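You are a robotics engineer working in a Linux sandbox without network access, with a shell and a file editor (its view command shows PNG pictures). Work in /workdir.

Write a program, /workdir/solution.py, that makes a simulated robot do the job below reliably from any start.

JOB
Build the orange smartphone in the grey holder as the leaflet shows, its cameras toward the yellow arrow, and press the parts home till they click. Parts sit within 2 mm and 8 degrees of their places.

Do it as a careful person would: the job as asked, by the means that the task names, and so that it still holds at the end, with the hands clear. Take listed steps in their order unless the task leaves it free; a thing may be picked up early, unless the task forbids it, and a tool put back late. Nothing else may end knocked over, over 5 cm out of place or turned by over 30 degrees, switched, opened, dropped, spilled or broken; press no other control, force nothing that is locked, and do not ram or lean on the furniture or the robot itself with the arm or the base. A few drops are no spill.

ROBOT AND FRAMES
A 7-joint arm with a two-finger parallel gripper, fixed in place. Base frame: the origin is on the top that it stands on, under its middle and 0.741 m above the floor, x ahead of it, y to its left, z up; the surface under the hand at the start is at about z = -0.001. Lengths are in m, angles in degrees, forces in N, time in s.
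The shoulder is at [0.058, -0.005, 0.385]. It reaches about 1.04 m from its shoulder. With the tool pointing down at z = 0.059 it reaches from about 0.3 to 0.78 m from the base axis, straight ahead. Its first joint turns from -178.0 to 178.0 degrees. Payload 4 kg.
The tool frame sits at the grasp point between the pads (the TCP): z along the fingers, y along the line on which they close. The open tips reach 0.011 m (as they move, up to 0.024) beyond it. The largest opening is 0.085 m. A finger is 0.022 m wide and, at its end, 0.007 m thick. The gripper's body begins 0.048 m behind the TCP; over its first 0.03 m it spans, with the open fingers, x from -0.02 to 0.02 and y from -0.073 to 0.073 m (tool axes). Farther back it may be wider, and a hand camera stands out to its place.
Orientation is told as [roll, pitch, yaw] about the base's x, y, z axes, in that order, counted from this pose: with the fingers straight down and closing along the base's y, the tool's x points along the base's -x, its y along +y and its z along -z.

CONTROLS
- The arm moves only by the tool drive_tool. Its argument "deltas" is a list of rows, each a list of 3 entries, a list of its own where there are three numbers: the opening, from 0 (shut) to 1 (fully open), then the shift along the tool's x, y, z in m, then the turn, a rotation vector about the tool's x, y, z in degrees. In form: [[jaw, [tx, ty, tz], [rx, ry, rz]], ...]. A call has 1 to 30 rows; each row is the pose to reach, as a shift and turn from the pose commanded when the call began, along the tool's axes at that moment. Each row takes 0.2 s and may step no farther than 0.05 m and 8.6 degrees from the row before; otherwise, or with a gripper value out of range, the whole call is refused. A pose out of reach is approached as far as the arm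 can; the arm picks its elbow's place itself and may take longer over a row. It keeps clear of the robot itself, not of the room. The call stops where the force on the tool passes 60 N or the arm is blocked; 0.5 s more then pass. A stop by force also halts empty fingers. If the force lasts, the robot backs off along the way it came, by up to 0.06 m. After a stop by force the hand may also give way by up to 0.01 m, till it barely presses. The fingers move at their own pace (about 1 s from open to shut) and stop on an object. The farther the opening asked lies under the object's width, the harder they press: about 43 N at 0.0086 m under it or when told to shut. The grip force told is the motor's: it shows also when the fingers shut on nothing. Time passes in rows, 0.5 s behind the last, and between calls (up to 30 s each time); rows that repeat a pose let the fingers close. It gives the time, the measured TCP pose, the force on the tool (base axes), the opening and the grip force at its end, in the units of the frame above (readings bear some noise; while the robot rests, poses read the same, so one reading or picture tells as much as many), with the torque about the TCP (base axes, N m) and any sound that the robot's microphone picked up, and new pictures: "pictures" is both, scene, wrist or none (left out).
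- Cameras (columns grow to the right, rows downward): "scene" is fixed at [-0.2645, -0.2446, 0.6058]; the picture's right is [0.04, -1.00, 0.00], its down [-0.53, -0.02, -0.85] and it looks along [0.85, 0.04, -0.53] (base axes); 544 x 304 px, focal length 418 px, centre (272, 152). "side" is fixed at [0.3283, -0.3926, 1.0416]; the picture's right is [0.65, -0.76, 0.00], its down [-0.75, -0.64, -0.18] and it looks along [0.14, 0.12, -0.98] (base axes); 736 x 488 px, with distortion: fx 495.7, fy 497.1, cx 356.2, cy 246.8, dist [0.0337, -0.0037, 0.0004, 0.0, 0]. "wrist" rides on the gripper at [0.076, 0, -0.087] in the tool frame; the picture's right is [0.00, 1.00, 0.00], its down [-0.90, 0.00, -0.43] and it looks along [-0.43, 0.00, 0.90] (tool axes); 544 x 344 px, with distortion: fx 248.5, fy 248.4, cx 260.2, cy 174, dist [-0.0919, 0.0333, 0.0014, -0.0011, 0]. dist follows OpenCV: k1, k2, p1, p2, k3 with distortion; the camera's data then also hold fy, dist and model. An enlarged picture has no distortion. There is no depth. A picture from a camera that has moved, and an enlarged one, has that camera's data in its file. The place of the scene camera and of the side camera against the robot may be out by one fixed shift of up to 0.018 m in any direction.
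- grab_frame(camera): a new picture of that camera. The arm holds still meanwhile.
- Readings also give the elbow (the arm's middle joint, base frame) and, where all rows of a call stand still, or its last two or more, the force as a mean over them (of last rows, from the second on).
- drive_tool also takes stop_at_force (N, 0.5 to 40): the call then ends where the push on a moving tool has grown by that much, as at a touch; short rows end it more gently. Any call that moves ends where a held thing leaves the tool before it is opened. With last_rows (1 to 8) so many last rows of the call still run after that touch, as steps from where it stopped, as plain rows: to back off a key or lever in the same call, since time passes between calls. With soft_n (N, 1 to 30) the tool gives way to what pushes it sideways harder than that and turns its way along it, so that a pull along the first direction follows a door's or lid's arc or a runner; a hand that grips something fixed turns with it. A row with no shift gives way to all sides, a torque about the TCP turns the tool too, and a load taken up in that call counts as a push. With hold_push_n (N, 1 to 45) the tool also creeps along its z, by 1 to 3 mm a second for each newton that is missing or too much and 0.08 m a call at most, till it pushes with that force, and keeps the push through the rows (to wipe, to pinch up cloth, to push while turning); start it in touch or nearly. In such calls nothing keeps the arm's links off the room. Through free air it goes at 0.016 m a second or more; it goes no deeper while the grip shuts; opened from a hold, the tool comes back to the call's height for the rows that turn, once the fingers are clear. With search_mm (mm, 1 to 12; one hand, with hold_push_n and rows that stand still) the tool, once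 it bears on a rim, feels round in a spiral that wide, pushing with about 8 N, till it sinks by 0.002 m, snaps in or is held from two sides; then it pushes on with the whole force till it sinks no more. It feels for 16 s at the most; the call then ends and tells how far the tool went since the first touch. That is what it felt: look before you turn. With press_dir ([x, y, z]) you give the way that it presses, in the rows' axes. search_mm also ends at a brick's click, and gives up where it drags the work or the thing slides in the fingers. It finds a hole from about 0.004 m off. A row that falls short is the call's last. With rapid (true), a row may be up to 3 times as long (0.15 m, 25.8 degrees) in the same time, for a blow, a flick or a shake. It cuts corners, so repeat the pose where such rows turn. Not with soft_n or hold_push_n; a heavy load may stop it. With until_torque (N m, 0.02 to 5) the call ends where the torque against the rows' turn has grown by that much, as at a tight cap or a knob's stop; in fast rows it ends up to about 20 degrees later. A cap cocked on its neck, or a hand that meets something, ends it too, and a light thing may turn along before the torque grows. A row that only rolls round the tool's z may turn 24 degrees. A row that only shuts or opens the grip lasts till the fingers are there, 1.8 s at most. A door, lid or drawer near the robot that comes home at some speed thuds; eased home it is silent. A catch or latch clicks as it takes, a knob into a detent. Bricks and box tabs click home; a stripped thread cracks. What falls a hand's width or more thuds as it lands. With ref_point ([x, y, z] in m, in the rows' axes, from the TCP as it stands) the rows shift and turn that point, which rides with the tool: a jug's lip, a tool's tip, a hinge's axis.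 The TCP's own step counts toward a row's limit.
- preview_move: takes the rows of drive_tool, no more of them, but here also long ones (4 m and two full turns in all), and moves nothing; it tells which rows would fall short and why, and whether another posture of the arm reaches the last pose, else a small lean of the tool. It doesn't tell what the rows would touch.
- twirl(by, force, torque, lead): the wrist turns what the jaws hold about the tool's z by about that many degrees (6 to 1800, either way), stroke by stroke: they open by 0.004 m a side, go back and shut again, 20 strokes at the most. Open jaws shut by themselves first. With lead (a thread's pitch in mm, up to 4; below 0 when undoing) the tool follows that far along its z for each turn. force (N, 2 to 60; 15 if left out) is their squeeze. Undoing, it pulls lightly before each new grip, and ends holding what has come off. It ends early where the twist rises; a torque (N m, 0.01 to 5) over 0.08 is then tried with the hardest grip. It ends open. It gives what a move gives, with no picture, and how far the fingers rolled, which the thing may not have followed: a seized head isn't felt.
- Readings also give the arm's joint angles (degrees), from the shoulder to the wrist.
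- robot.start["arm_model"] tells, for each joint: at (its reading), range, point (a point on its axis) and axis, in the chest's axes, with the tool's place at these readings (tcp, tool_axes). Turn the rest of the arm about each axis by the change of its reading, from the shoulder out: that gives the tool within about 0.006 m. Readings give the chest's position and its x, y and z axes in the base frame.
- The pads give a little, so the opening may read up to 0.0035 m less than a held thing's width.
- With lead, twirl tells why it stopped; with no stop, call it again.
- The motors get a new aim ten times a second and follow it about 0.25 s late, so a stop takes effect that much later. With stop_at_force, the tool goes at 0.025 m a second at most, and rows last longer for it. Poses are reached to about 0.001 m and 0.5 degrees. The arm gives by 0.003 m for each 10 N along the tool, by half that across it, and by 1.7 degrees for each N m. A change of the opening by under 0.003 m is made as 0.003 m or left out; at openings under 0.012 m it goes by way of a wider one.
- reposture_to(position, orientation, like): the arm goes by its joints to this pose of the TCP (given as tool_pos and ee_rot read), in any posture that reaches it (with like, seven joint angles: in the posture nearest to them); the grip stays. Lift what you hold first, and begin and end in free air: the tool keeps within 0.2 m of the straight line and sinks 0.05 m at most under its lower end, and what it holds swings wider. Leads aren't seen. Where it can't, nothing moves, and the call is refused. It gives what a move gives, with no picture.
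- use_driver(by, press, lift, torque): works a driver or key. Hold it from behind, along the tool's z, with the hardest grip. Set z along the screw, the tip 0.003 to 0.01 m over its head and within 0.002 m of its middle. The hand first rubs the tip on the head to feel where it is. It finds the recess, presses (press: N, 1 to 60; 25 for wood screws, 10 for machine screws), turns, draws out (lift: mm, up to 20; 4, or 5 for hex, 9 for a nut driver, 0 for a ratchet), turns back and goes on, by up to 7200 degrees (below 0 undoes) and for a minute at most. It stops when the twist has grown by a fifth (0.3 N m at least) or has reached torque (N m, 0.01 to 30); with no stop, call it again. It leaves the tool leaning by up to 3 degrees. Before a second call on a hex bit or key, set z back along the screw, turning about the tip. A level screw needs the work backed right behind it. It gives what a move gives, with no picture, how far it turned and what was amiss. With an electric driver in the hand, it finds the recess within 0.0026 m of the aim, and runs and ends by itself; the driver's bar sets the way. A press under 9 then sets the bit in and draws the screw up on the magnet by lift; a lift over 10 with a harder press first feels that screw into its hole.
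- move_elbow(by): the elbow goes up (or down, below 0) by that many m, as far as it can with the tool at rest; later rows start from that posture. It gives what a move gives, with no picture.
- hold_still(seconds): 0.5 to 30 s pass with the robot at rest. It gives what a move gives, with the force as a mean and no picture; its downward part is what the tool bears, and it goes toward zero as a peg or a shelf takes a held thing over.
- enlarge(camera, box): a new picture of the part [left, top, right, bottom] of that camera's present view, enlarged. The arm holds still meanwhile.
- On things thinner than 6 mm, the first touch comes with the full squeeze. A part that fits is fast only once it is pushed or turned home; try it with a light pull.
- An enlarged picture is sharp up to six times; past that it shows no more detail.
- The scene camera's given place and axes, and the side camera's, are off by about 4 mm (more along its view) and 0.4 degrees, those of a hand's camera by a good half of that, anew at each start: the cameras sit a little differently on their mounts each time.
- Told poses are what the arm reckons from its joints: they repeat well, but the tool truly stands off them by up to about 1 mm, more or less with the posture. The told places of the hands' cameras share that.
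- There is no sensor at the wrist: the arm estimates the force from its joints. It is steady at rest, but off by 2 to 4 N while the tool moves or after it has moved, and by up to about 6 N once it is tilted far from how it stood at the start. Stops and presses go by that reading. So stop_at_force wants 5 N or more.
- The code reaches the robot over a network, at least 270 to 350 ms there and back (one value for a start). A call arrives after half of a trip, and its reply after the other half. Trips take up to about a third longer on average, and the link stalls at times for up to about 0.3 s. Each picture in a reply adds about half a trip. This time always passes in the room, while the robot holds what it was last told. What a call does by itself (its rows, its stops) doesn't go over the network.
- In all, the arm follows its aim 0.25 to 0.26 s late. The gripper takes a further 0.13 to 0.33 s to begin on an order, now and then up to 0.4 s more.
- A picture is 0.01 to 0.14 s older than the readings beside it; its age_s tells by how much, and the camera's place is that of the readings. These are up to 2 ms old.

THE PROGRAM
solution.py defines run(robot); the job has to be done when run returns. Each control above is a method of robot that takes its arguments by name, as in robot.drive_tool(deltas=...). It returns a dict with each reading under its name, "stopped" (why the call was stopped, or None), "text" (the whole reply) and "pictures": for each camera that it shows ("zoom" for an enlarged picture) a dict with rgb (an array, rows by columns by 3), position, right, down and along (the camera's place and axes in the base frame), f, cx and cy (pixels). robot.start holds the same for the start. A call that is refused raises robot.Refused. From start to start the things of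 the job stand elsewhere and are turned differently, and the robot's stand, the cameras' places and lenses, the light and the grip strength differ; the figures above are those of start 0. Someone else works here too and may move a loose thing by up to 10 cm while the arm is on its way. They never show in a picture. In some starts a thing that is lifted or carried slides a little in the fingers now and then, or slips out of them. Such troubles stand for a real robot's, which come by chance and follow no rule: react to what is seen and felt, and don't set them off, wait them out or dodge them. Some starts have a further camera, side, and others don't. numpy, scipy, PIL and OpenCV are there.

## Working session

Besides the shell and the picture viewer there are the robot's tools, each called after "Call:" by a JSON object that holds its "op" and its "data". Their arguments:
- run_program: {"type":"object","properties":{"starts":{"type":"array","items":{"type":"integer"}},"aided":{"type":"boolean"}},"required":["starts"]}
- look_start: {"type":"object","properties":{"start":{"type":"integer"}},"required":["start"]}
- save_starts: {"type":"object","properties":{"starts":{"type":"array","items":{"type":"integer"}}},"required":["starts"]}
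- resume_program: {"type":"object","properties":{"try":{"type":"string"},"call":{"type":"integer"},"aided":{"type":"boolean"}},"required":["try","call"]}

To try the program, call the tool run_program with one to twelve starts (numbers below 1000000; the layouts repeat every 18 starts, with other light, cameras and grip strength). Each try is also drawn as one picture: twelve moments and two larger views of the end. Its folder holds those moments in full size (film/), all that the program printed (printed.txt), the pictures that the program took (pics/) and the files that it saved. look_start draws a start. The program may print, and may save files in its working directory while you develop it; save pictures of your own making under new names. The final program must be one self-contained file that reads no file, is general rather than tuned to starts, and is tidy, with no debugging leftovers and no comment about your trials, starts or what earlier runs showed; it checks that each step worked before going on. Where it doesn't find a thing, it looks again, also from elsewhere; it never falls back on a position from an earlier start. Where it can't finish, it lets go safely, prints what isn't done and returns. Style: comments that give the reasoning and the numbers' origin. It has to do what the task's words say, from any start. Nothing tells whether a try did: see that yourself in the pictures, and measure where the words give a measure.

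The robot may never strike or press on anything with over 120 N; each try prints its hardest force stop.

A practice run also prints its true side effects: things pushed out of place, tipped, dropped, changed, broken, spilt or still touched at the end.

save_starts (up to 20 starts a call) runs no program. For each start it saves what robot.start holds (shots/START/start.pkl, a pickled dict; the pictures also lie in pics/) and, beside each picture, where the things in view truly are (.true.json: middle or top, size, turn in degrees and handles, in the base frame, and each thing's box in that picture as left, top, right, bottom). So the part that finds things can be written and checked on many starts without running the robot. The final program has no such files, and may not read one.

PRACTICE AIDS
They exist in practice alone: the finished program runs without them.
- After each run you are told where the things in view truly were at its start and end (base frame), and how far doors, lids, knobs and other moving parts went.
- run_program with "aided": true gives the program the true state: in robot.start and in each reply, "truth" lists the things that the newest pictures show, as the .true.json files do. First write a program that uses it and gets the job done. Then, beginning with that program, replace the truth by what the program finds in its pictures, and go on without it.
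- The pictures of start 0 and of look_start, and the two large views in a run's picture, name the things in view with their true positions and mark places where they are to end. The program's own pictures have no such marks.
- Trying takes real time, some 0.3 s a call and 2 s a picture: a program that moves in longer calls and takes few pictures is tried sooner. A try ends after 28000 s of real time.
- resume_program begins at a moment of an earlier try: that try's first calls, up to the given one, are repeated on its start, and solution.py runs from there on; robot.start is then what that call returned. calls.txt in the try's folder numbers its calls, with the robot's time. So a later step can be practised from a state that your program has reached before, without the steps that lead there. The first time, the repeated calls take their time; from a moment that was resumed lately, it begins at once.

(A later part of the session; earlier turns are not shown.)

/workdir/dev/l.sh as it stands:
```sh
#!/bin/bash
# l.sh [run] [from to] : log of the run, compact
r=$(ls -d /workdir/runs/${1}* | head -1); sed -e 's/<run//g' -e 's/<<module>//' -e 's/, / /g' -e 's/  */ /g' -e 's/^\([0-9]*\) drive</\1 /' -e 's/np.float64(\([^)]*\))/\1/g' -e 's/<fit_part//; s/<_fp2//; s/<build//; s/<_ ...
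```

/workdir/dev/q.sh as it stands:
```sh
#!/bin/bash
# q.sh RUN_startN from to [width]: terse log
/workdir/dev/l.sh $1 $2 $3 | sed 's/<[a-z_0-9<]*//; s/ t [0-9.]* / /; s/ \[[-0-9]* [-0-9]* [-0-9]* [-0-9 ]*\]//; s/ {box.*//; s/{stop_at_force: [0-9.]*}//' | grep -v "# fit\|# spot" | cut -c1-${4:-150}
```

View /tmp/m.png

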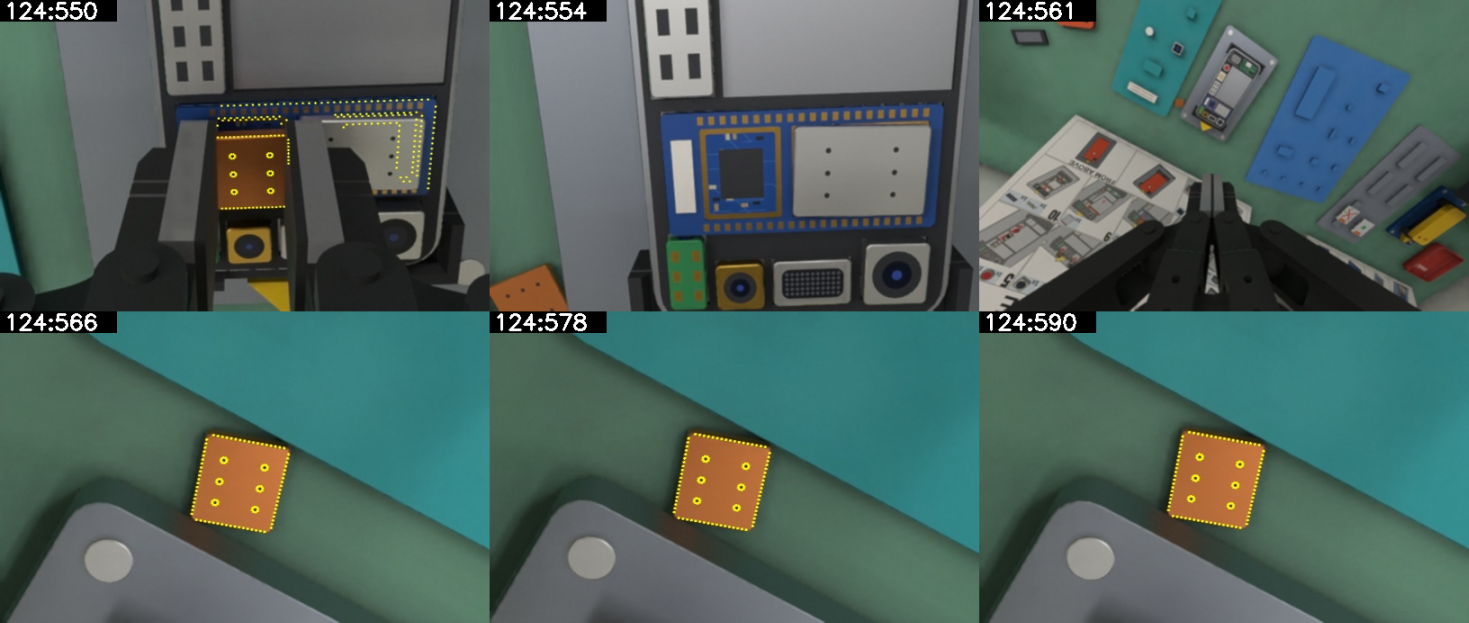

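```bash
cd /workdir; cat dev/land.py; cat dev/x17.py
```

```text
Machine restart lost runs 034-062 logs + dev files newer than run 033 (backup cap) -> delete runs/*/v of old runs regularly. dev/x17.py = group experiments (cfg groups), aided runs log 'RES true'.
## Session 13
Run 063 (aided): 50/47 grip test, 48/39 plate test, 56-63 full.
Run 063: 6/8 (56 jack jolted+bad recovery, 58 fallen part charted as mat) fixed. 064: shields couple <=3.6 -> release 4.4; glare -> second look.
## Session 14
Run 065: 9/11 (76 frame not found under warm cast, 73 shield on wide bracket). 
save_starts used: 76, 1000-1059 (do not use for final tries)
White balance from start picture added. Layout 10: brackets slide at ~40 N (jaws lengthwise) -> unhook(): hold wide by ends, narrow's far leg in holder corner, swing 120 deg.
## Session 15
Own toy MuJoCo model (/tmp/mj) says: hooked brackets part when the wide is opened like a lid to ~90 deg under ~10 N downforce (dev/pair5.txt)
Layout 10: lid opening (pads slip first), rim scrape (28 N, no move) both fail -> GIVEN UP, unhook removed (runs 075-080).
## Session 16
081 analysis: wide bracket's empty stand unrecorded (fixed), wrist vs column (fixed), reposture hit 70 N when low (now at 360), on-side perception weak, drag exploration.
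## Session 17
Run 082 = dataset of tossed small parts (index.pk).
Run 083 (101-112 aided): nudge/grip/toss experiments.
import sys,glob,re,collections,ast
import numpy as np
for run in sys.argv[1:]:
    D=collections.defaultdict(list)
    for f in sorted(glob.glob(f'/workdir/runs/{run}*/log.txt')):
        part=None;arm=False
        for l in open(f):
            m=re.search(r'====== (.*) call',l)
            if m: part=m[1]
            if 'grip<let_go<place' in l: arm=True
            if arm and 'RES inspect' in l:
                v=ast.literal_eval(l[l.index('['):]); D[part].append('%.1f'%np.hypot(*v[:2])+('/%.0f'%v[3] if abs(v[3])>3 and part not in('vibration motor','fingerprint sensor') else '')); arm=False
            if arm and l.startswith('>>>'): D[part].append('X'); arm=False
    print(run)
    for k,v in D.items(): print('  %-20s'%k,' '.join(v))

_whole = run
def run(robot):
    import os
    n = os.getcwd().split('start')[-1]
    if n not in CFG.get('groups', {}): return _whole(robot)
    job = Job(robot); job.prepare()
    name, *args = CFG['groups'][n]
    globals()['x_' + name](job, *args)
    job.withdraw()

def step_of(name): return next(x for x in STEPS if name in x.part.name)

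def x_swing(job):
    step = step_of('cover')
    dbg('RES ======', 'cover', 'call', _N[0])
    for k in range(3):
        if job.attempt(job.pick, step): break
    job.lay_aside()

def x_grip(job, name, variants, rounds):
    """variants: (squeeze, bear, lean)"""
    arm, bench, step = job.arm, job.bench, step_of(name); part = step.part
    job.pick(step); job.lay_aside(); grip0 = arm.grip; res = {}
    for sq, bear in variants * rounds:
        if os.path.exists('/workdir/STOP'): break
        def grip(o):
            if job.hold and o < job.hold.grip.width - 5:
                if bear: arm.rise(-bear)
                o = job.hold.grip.width - sq
            grip0(o)
        arm.grip = grip; job.tried.clear()
        try:
            job.pick(step); o = arm.opening; f = arm.squeeze
            T = arm.T; arm.move(arm.within_reach(T @ level(60))); arm.move(T); arm.drive([arm.T] * 20)
            if job.hold.direct: job.check_hold(arm.look(carry(arm.T @ job.hold.T, part.corners(24))))
            r = 'ok%.0fN%.1f' % (f, (job.hold.T - job.hold.taken)[2, 3]) if arm.holds() else 'lost'
            arm.move(raised(T, -35)); arm.touch(25); job.let_go()
        except Trouble as t:
            r = f'{_N[0]}!' + ('miss' if 'missed' in str(t) else 'left' if 'left the' in str(t) else str(t)[20:75] if 'limit' in str(t) else str(t)[-20:]); print(t)
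            with contextlib.suppress(Trouble): job.recover()
        res.setdefault((sq, bear), []).append(r); dbg('SEQ', sq, bear, r)
    for k, v in res.items(): dbg('TEST', name, k, *v)

def x_plate(job, names, xs):
    arm, bench = job.arm, job.bench
    while not job.built: job.attempt(job.fit_part, STEPS[0])
    rng = np.random.default_rng(int(os.getcwd().split('start')[-1]))
    for name, x in zip(names, itertools.cycle(xs)):
        step = step_of(name); dbg('RES ======', 'DROP ' + name, 'call', _N[0])
        if not job.attempt(job.pick, step): continue
        there = level(*carry(job.at[HOLDER], (x, rng.uniform(-35, 35), 0))[:2], arm.T[2, 3], yaw_of(arm.T) + rng.uniform(-25, 25)) @ DOWN
        job.travel(there); w = job.hold.grip.width
        bench.lose(step.part, arm.T @ job.hold.T); job.hold = None; arm.grip(w + 6)
        for k in range(7):
            job.attempt(job.fit_part, step)
            if step in job.built: break

def x_guide(job, names):
    arm, bench = job.arm, job.bench
    while not job.built: job.attempt(job.fit_part, STEPS[0])
    let = job.let_go
    for name, heights in names:
        step = step_of(name)
        def let_go():
            T0 = arm.T; seat = job.seat(step); h0 = (T0 @ job.hold.T)[2, 3] - seat[2, 3]; out = []
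            for h in heights if apart(T0, seat) < 40 else ():
                base = raised(T0, h - h0); P = []
                arm.drive([raised(base, 2)] * 2 + [base])
                for s in (1, -1, 1, -1):
                    there = pose(seat[:3, 0] * 2.0 * s) @ base; there[2, 3] = arm.T[2, 3]; there[:3, :3] = arm.T[:3, :3]
                    arm.drive(line(arm.T, there, 1)); P.append(carry(inv(seat), tpose(FRAME)[0][:3, 3])[0])
                out.append('%.1f:%.1f' % ((arm.T @ job.hold.T)[2, 3] - seat[2, 3], (P[0] - P[1] + P[2] - P[3]) / 2))
            dbg('TEST', name, *out)
            job.let_go = let; arm.rise(10); job.locate(FRAME, arm.look(carry(job.at[FRAME], FRAME.corners(3)))) if step.part is not COVER and step.base is not COVER else 0; job.place(step)
        job.let_go = let_go
        for k in range(4):
            job.attempt(job.fit_part, step)
            if step in job.built: break

def x_jack(job, names, offsets):
    arm, bench = job.arm, job.bench
    jack = step_of('jack'); seat0 = jack.seat
    while not job.built: job.attempt(job.fit_part, STEPS[0])
    for dx, dy, yaw in offsets:
        if jack in job.built: job.built.remove(jack)
        jack.seat = level(dx, dy, 0.5) @ seat0 @ level(yaw=yaw)
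        ok = job.attempt(lambda: (job.pick(jack), job.place(jack)))
        jack.seat = seat0; dbg('TEST before', dx, dy, yaw, tdev(jack)); job.attempt(job.seat_part, jack); dbg('TEST after', _N[0], jack in job.built, tdev(jack))
        for k in range(5):
            if jack in job.built: break
            job.attempt(job.fit_part, jack)

def x_code(job, name):
    arm, bench = job.arm, job.bench
    exec(open('/workdir/dev/' + name).read(), dict(globals(), job=job, arm=arm, bench=bench))

def toss(job, step, rng, where=None):
    """takes a part and lets it fall tilted somewhere"""
    global LEANS
    arm, bench, part = job.arm, job.bench, step.part
    keep = LEANS; LEANS = [35, 30, 25, 16, 0]
    try: job.pick(step)
    finally: LEANS = keep
    where = where or rng.choice(['plate', 'holder', 'near', 'near', 'home'])
    home = arm.T[:3, 3].copy()
    for k in range(400):
        p = {'plate': lambda: carry(job.at[HOLDER], (rng.choice([-40, 40]), rng.uniform(-80, 80), 0)),
             'holder': lambda: carry(job.at[HOLDER], (rng.uniform(-30, 30), rng.uniform(-80, 80), 0)),
             'near': lambda: carry(job.at[HOLDER], (rng.uniform(-150, 150), rng.uniform(-150, 80), 0)),
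             'home': lambda: home + (*rng.uniform(-40, 40, 2), 0)}[where if k < 300 else 'near']()
        H = arm.upright(*p[:2], bench.table + (42 if apart(level(*p), job.at[HOLDER]) < 130 else 26) + part.size.max() / 3, rng.uniform(-120, 120)) @ DOWN @ Grip(0, np.eye(4), 0, rng.uniform(-50, -25), 0).T
        if job.reaches(H) and bench.roomy(H, None): break
    arm.travel(H, bench.table + CARRY + 15)
    T = arm.T @ job.hold.T; arm.grip(job.hold.grip.width + 12); job.hold = None; bench.lose(part, T); arm.rise(30)
    return T

def x_data(job, names):
    arm, bench, rng = job.arm, job.bench, np.random.default_rng()
    job.attempt(job.fit_part, STEPS[0]); index = []
    for name in names:
        if os.path.exists('/workdir/STOP'): break
        step = step_of(name); part = step.part
        dbg('RES ======', part.name, 'call', _N[0])
        try:
            T = toss(job, step, rng)
            bench.oversee(T[:3, 3]); P = tpose(part)[0]; dbg('TRUE', TRUTH[tname(part)], 'from', show(T))
            arm.look(carry(P, part.corners(16))); ns = [_N[0]]
            for tw in rng.uniform(-120, -20), rng.uniform(20, 120):
                arm.jaw = 45; job.travel(arm.within_reach(arm.upright(*P[:2, 3], bench.table + CARRY, tw))) if apart(P, T) < 60 else None
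                arm.look(carry(P, part.corners(16))); ns.append(_N[0])
            index.append((part.name, ns, TRUTH[tname(part)], T, {m.name: T for m, T in job.at.items()}, {m.name: b for m, b in bench.stands.items()})); pickle.dump(index, open('index.pk', 'wb'))
        except Trouble as t:
            print(t)
            with contextlib.suppress(Trouble): job.recover()

def until_built(job, name, tries=12):
    step = step_of(name)
    for k in range(tries):
        if step in job.built: return True
        job.attempt(job.fit_part, step)
    return step in job.built

def x_nudge(job, pre, name, count):
    global BEAR
    for n in pre: until_built(job, n)
    step = step_of(name); seat0 = step.seat; rng = np.random.default_rng()
    def put():
        job.pick(step)
        if not job.hold.direct: job.lay_aside(); raise Trouble('aside')
        job.place(step)
    for j in range(count):
        if os.path.exists('/workdir/STOP'): break
        dbg('RES ======', step.part.name, 'call', _N[0])
        a, r = rng.uniform(0, 7), rng.uniform(2.8, 5); BEAR = (1.5, 3.0)[j % 2]
        step.seat = level(r * np.cos(a), r * np.sin(a)) @ seat0 @ level(yaw=rng.uniform(-8, 8))
        tries = next((k for k in range(10) if job.attempt(put)), 'fail'); step.seat = seat0; out = []; n0 = _N[0]
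        try:
            for k in range(5):
                m, c = job.inspect(step); d = inv(job.seat(step)) @ job.at[step.part]; out.append('(%.1f,%.1f,%.0f|%.1f)' % (*d[:2, 3], yaw_of(d), m))
                if m < 0.8 and (c < 1 or not step.part.folds) or k == 4: break
                job.nudge(step, wiggle=k > 0)
        except Trouble as t: out.append(str(t)); job.attempt(lambda: 0)
        dbg('TEST', name, n0, 'tries', tries, 'bear', BEAR, *out)
        if tries == 'fail': break

def x_toss(job, pre, names, where=None):
    rng = np.random.default_rng()
    for n in pre: until_built(job, n)
    for name in names:
        if os.path.exists('/workdir/STOP'): break
        step = step_of(name); dbg('RES ======', 'TOSS ' + step.part.name, 'call', _N[0]); n0 = _N[0]
        if where == 'side':
            def side():
                global LEANS
                keep = LEANS; LEANS = [45, 40, 35, 30]
                try: job.pick(step)
                finally: LEANS = keep
                job.hold.release = job.hold.grip.lean - 88; job.lay_aside(); job.bench.lose(step.part, job.at[step.part])
            job.attempt(side)
        else: job.attempt(toss, job, step, rng, where)
        ok = until_built(job, name, 14); dbg('TEST', name, n0, _N[0] - n0, 'ok' if ok else 'FAILED')
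        if not ok: STEPS[:] = [x for x in STEPS if x is not step and x.base is not step.part]
```

```bash
cd /workdir && python3 dev/land.py 084 081; echo; dev/q.sh 084_start123 422 445 | cut -c1-200; dev/q.sh 084_start121 752 812 | cut -c1-200
```

```text
084
  frame                0.1 0.8 0.9 0.7 0.5 0.6 0.5 0.2 0.9 0.5 0.3 0.5
  headphone jack       0.4 0.3 0.0 0.1 0.3 0.2 0.2 0.3 0.1 0.2 0.1 0.3
  earpiece             0.1 0.2 0.3 0.1 0.3 0.3 0.8 0.4 0.1 0.5 0.1 0.4
  front camera         0.1 0.1 0.6 0.4 0.2 0.1 0.5 0.1 0.1 0.2 0.2 0.1
  rear camera          0.3 0.2 0.6 0.2 0.5 0.3 0.5 0.1 0.3 0.2 0.7 0.2/-4
  vibration motor      0.1 0.3 0.3 0.4 0.1 0.4 0.4 0.3 0.7 0.1 0.1 0.1
  memory card reader   0.1 0.1 0.3 0.1 0.2 0.2 0.2 0.3 0.3 0.2 0.0 0.3
  sim reader           0.1 0.1 0.2 0.1 0.2 0.2 0.2 0.3 0.3 0.4 0.4 0.5
  charging port board  0.4 0.4 0.4 0.1/-6 0.4 0.2 0.4 0.3 0.1 8.5/-33 0.3 0.5
  loudspeaker          0.2 0.2 0.1 0.2 0.4 0.2 0.3 0.6 0.3 0.4 0.4 0.5
  main board           0.1 0.2 0.5 0.4 0.3 0.3 0.2 0.5 0.3 0.2 0.4 0.2
  large shield         0.3 0.0 0.1 0.2 0.2 0.1 0.4 0.1 0.2 0.2 0.2 0.4
  small shield         4.3 0.1 0.2 0.2 0.3 0.1 0.3 0.2 0.2 0.3 X 0.4
  battery              0.2 0.6 0.4 0.3 0.4 0.2 0.3 0.6 0.4 0.5 0.4
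  wide bracket         0.5 0.2 0.7 0.3 0.5 0.6 0.2 0.6 0.5 0.6 0.7
  narrow bracket       0.6 0.6 0.5/3 0.6 0.7/8 0.7 0.5 0.5 2.1 0.3 0.4
  orange cover         0.7 0.3 0.2 0.5 0.5 0.6 0.5 0.7 1.0 0.3 1.0
  fingerprint sensor   0.3 0.3 4.4 0.2 0.0 0.2 0.4 X X 0.5 0.5 0.4 1.4
  camera glass         8.6 0.1 0.3 2.6 0.7 0.3 0.3 0.6 0.3 0.3 0.4 0.1 0.5/5
081
  frame                0.1 0.2 0.6 0.6 0.4 0.6 0.3 0.5 0.5 1.0 0.3
  headphone jack       0.2 0.2 0.2 0.2 0.2 0.3 0.3 0.3 0.3 0.2
  earpiece             0.1 0.5 0.0 0.3 0.4 0.2 1.0 0.2 0.3 0.1
  rear camera          0.3 0.3 0.1 0.1 0.2 0.4 0.6 0.3
  vibration motor      0.5 0.3 0.5 0.4 0.2 0.1 0.1
  memory card reader   0.1 0.2 0.3 0.1 0.2 0.1 0.3 0.2
  sim reader           0.1 0.2 0.4 0.3 0.1 0.1 0.2 0.3 0.2
  charging port board  0.3 0.2 0.1 0.2 0.7 0.3 0.1 0.4 0.4 0.1
  loudspeaker          0.3 0.1 0.3 0.0 0.7 0.3 0.4 0.1 0.6
  main board           0.2 0.4 0.3 0.2 0.4 0.2 0.2 0.1 0.3 0.4
  large shield         0.2 0.2 0.2 0.3 0.1 0.4 0.1 0.1 0.4
  small shield         0.1 1.8 0.4 0.1 X 0.3 0.4 0.2 0.3 0.3
  front camera         0.3 0.2 0.4 0.3 0.3 0.3 0.1 0.5 0.1 0.1
  battery              0.4 0.8 0.3 0.4 0.1 0.8 0.5
  narrow bracket       0.6 0.3 0.6 0.4 0.8 0.7
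  orange cover         0.4 0.2 0.4 0.4 0.4 0.3 0.5
  fingerprint sensor   0.1 0.6 0.2 0.2 0.2 0.3 0.6
  wide bracket         0.2 0.2 0.2 0.3 0.0 0.2 0.1
  camera glass         0.6 3.3 0.2 0.2

422 look
 # RES ====== charging port board call 422 real 807
 # RES plan charging port board 0 [351.94 389.02 3.64 -117.23 0.0] (w 8.8 yaw -90 shift 7.5 lean 0 foot 0 turn 0 doubts 0)
423 follow 15 [339.6 392.4 69.8] [0.3 0.1 152.9] F [-0.5 0.5 0.6] o 38.8 0.0 
424 look
 # readings 424 [(0.89 0 [352.62 387.29 9.5 -116.48 1.7]) (0.89 0 [352.62 387.29 9.49 -116.49 1.7])]
 # RES examine 424 0 [352.41 387.47 8.87 -116.9 0.0]
 # RES plan charging port board 0 [352.41 387.47 8.87 -116.9 0.0] (w 28 yaw -90 shift 0.0 lean 0 foot 0 turn 0 doubts 0)
425 follow 7 [352.4 387.4 34.9] [-0.3 0.1 152.9] F [-0.6 -0.1 0.7] o 32.7 0.0 
426 touch 22  [352.7 387.0 25.2] [-0.2 0.1 152.9] F [-0.1 -0.6 1.9] o 32.7 0.8 row 14 
427 jog 6 [352.2 387.1 31.0] [-0.2 0.1 152.9] F [-0.2 -0.1 0.2] o 32.7 0.0 
428 grip 1 [352.2 387.1 31.0] [-0.2 0.1 152.9] F [-0.2 -0.2 0.1] o 30.0 0.0 
429 grip 1 [352.2 387.1 31.0] [-0.2 0.1 152.9] F [-0.2 -0.2 0.3] o 28.1 45.1 
430 look
 # RES hold 430 [-0.11 0.06 -0.1 ] [ 0.67 -0.42 -0.45] o 28.1
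431 pick 9 [352.8 387.1 70.7] [-0.2 0.1 152.9] F [0.3 -0.6 -0.4] o 28.1 45.7 
432 follow 15 [347.1 107.6 69.5] [-0.4 -0.7 149.5] F [-1.3 0.1 -0.5] o 28.1 45.8 
433 follow 4 [346.0 108.1 58.0] [-0.4 -0.7 149.0] F [-0.6 -0.1 0.2] o 28.1 46.2 
434 look
 # RES hold 434 [-0.1 0.09 -0.1 ] [ 0.48 -0.13 -0.29] o 28.1
435 jog 9 [346.1 108.5 50.8] [-0.4 -0.7 149.0] F [0.4 0.0 1.0] o 28.1 46.3 
436 jog 9 [346.4 107.8 50.8] [-0.4 -0.7 149.0] F [-0.5 -0.4 -0.7] o 28.1 46.1 
437 look
 # RES hold 437 [-0.13 0.04 -0.1 ] [ 0.42 -0.48 -0.46] o 28.1
438 jog 9 [346.0 108.0 51.4] [-0.4 -0.7 149.0] F [0.7 0.1 1.7] o 28.1 45.3 
439 jog 6 [346.1 108.3 50.5] [-0.4 -0.7 149.0] F [-0.3 -0.8 0.1] o 28.1 45.9 
440 jog 6 [346.1 107.8 51.1] [-0.4 -0.7 149.0] F [-0.5 -0.5 0.6] o 28.1 45.4 
441 jog 9 [345.7 108.0 51.1] [-0.4 -0.7 149.0] F [0.7 -0.6 0.3] o 28.1 45.9 
442 jog 9 [346.0 108.8 50.9] [-0.4 -0.7 149.0] F [0.1 -0.1 0.1] o 28.1 45.8 
443 jog 9 [346.2 107.9 51.1] [-0.4 -0.7 149.0] F [1.0 -0.5 0.7] o 28.1 45.7 
444 look
 # RES hold 444 [-0.12 0.01 -0.1 ] [ 0.1 -0.64 -0.58] o 28.1
445 grip 1 [346.1 107.9 51.0] [-0.4 -0.7 149.0] F [1.0 -0.4 0.8] o 31.5 0.1 
752 press 6 [375.4 -38.8 66.8] [-0.2 0.0 144.4] F [-1.7 1.0 2.3] o 0.0 32.1 
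 # RES ====== fingerprint sensor call 752 real 1335
 # RES plan fingerprint sensor 0 [310.01 -181.6 6.93 -125.85 0.0] (w 11.8 yaw -90 shift 0.0 lean 0 foot 0 turn 0 doubts 0)
753 follow 11 [309.7 -181.0 72.9] [-0.2 0.1 143.9] F [-1.6 -0.5 0.7] o 42.2 0.1 
754 look
 # readings 754 [(0.99 0 [308.83 -180.52 10.02 -125.85 0.31]) (0.99 0 [308.84 -180.53 10.05 -125.85 0.3])]
 # RES examine 754 0 [308.87 -180.57 10.12 -124.92 0.0]
 # RES plan fingerprint sensor 0 [308.87 -180.57 10.12 -124.92 0.0] (w 11.8 yaw -90 shift 0.0 lean 0 foot 0 turn 0 doubts 0)
755 follow 7 [309.0 -180.9 36.6] [0.5 -0.1 145.2] F [-2.0 -1.0 1.5] o 17.1 0.2 
756 touch 22  [309.1 -180.3 28.0] [0.5 -0.1 145.2] F [-1.6 0.3 0.9] o 17.1 0.0 row 12 
757 jog 6 [309.0 -180.5 33.0] [0.5 -0.1 145.2] F [-2.2 -1.0 1.9] o 17.1 0.1 
758 jog 6 [309.2 -180.5 34.5] [0.5 -0.1 145.2] F [-1.2 0.0 0.6] o 17.1 0.0 
759 jog 6 [308.9 -180.5 33.3] [0.5 -0.1 145.2] F [-2.1 -0.1 0.0] o 17.1 0.1 
760 jog 6 [308.8 -180.5 33.7] [0.5 -0.1 145.2] F [-1.9 1.3 1.1] o 17.1 0.1 
761 grip 1 [308.8 -180.5 33.7] [0.5 -0.1 145.2] F [-2.0 1.2 1.2] o 13.3 0.2 
762 grip 1 [308.8 -180.5 33.7] [0.5 -0.1 145.2] F [-2.1 1.0 1.3] o 12.2 32.9 
763 look
 # RES hold 763 [ 0.06 0.47 -0.02] [ 0.07 0.1 -0.12] o 12.2
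764 pick 9 [308.5 -181.0 72.2] [0.5 -0.1 145.2] F [-2.4 -0.7 2.5] o 12.2 32.8 
765 follow 11 [395.9 -53.4 72.0] [-0.2 0.0 144.4] F [-1.3 0.7 -0.8] o 12.2 32.8 
766 follow 4 [396.2 -53.4 68.2] [0.4 0.0 144.1] F [-4.4 -1.1 0.9] o 12.2 32.6 
767 look
 # RES hold 767 [-0.01 0.51 -0.02] [-0.17 -0.12 -0.12] o 12.2
768 jog 9 [395.9 -52.9 60.0] [0.4 0.0 144.1] F [-2.4 2.2 0.6] o 12.2 33.0 
769 jog 9 [395.4 -52.9 60.2] [0.4 0.0 144.1] F [-2.8 0.4 1.2] o 12.2 33.1 
770 look
 # RES hold 770 [ 0.03 0.46 -0.02] [-0.02 -0.1 -0.12] o 12.2
771 grip 1 [395.1 -53.0 60.1] [0.4 0.0 144.1] F [-2.8 0.4 1.1] o 15.6 0.0 
772 let_go 5 [395.5 -52.8 71.3] [0.4 0.0 144.1] F [-2.2 -0.5 -0.5] o 15.6 0.0 
773 follow 7 [359.2 -27.6 73.1] [-0.1 -0.2 144.1] F [-3.2 -0.7 0.3] o 0.0 31.8 
774 look
775 look
 # readings 775 [(1.0 0 [396.66 -54.37 38.25 -125.74 1.86])]
 # RES examine 775 0 [396.52 -54.24 37.78 -125.85 0.0]
>>> the fingerprint sensor does not lie flat at its seat
776 follow 4 [358.6 -27.7 84.1] [-0.1 -0.2 144.1] F [-2.2 -0.5 1.6] o 0.0 32.4 
 # RES ====== fingerprint sensor call 776 real 1364
 # RES plan fingerprint sensor 0 [396.52 -54.24 37.78 -125.85 0.0] (w 11.8 yaw -90 shift 0.0 lean 0 foot 0 turn 0 doubts 0)
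777 follow 7 [396.8 -53.9 73.2] [0.0 -0.2 144.1] F [-2.8 1.3 -0.1] o 42.6 0.1 
778 look
 # readings 778 [(0.99 0 [395.73 -53.7 34.73 -125.82 2.55]) (0.99 0 [395.78 -53.74 34.82 -125.82 2.44])]
 # RES examine 778 0 [396.71 -54.49 36.57 -125.85 0.0]
 # RES plan fingerprint sensor 0 [396.71 -54.49 36.57 -125.85 0.0] (w 11.8 yaw -90 shift 0.0 lean 0 foot 0 turn 0 doubts 0)
779 follow 7 [396.9 -54.8 63.0] [-0.3 0.2 144.1] F [-1.3 0.5 0.6] o 16.3 0.1 
780 jog 8 [395.4 -53.3 58.6] [-0.3 0.2 144.1] F [-2.1 1.0 2.0] o 16.3 0.0 
781 grip 1 [395.4 -53.3 58.6] [-0.3 0.2 144.1] F [-2.0 0.9 2.1] o 13.3 0.0 
782 grip 1 [395.4 -53.3 58.7] [-0.3 0.2 144.1] F [-2.0 1.0 2.8] o 12.2 28.3 
783 look
 # RES hold 783 [ 0.03 -0.18 -1.74] [ 0.22 -0.19 0.05] o 12.2
784 pick 6 [394.9 -53.1 72.0] [-0.3 0.2 144.1] F [-2.1 -0.9 -0.7] o 12.2 28.1 
785 follow 6 [396.7 -53.5 72.2] [0.0 -0.2 144.1] F [-3.3 -0.5 0.8] o 12.2 28.1 
786 follow 4 [395.7 -53.5 69.1] [0.0 -0.2 144.6] F [-1.6 2.6 0.9] o 12.2 27.5 
787 look
 # RES hold 787 [-0.01 -0.13 -1.74] [ 0.21 -0.31 0.05] o 12.2
788 jog 6 [395.7 -53.6 62.2] [0.0 -0.2 144.6] F [-1.8 -1.0 0.8] o 12.2 27.9 
789 look
 # RES hold 789 [-0.01 -0.14 -1.74] [ 0.09 -0.28 0.05] o 12.2
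790 grip 1 [395.7 -53.6 62.1] [0.0 -0.2 144.6] F [-2.0 -1.0 0.7] o 15.2 0.1 
791 let_go 5 [395.9 -53.9 73.7] [0.0 -0.2 144.6] F [-1.5 0.1 -0.3] o 15.2 0.1 
792 follow 7 [358.5 -27.9 72.2] [-0.1 -0.2 144.6] F [-3.0 1.2 0.8] o 0.0 29.0 
793 look
794 look
 # readings 794 [(1.0 0 [396.58 -54.11 38.15 -125.73 1.35])]
 # RES examine 794 0 [396.45 -54.02 37.76 -125.85 0.0]
>>> the fingerprint sensor does not lie flat at its seat
795 follow 4 [358.3 -28.0 84.0] [0.0 -0.2 144.6] F [-1.2 -0.4 1.5] o 0.0 29.3 
 # RES ====== fingerprint sensor call 795 real 1387
 # RES plan fingerprint sensor 0 [396.45 -54.02 37.76 -125.85 0.0] (w 11.8 yaw -90 shift 0.0 lean 0 foot 0 turn 0 doubts 0)
796 follow 7 [396.5 -53.6 72.8] [-0.3 0.1 144.1] F [-1.5 -1.2 -1.0] o 42.2 0.0 
797 look
 # readings 797 [(0.99 0 [395.73 -53.46 35.03 -125.83 2.51]) (0.99 0 [395.68 -53.43 34.94 -125.82 2.62])]
 # RES examine 797 0 [396.75 -54.29 36.98 -125.85 0.0]
 # RES plan fingerprint sensor 0 [396.75 -54.29 36.98 -125.85 0.0] (w 11.8 yaw -90 shift 0.0 lean 0 foot 0 turn 0 doubts 0)
798 follow 7 [396.9 -54.5 63.9] [-0.3 0.2 144.1] F [-4.0 -0.1 2.0] o 17.1 0.1 
799 jog 8 [395.5 -53.2 58.4] [-0.3 0.2 144.1] F [-3.9 0.1 0.4] o 17.1 0.0 
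800 grip 1 [395.5 -53.2 58.5] [0.0 0.3 144.1] F [-2.2 1.7 2.1] o 12.2 0.2 
801 grip 1 [395.5 -53.2 58.5] [0.0 0.3 144.1] F [-2.1 1.7 2.0] o 12.2 33.0 
802 look
 # RES hold 802 [ 0.08 0.07 -1.54] [0.18 0.11 0.05] o 12.2
 # RES slide 802 [ 0.4 -0.1 0. ]
803 pick 6 [394.8 -53.1 71.4] [0.0 0.3 144.1] F [-3.7 -0.5 0.4] o 12.2 33.3 
804 follow 6 [396.0 -53.0 72.2] [0.3 -0.1 144.1] F [-2.8 0.9 1.1] o 12.2 32.6 
805 follow 4 [395.1 -53.5 68.8] [-0.1 -0.4 144.1] F [-2.1 -1.2 0.0] o 12.2 33.0 
806 look
 # RES hold 806 [ 0.05 0.08 -1.54] [0.2 0.16 0.05] o 12.2
807 jog 9 [395.9 -53.9 62.2] [-0.1 -0.4 144.1] F [-2.7 -0.1 -0.4] o 12.2 32.9 
808 jog 6 [396.1 -53.8 61.8] [-0.1 -0.4 144.1] F [-1.5 1.6 0.5] o 12.2 32.7 
809 jog 9 [395.9 -53.8 61.8] [-0.1 -0.4 144.1] F [-3.6 -1.1 1.9] o 12.2 32.6 
810 look
 # RES hold 810 [ 0.06 0.08 -1.54] [0.15 0.04 0.05] o 12.2
811 grip 1 [395.9 -53.9 61.8] [-0.1 -0.4 144.1] F [-3.7 -1.1 1.9] o 15.6 0.1 
812 let_go 5 [395.4 -53.8 73.3] [-0.1 -0.4 144.1] F [-1.4 -1.3 0.8] o 15.6 0.1 
```

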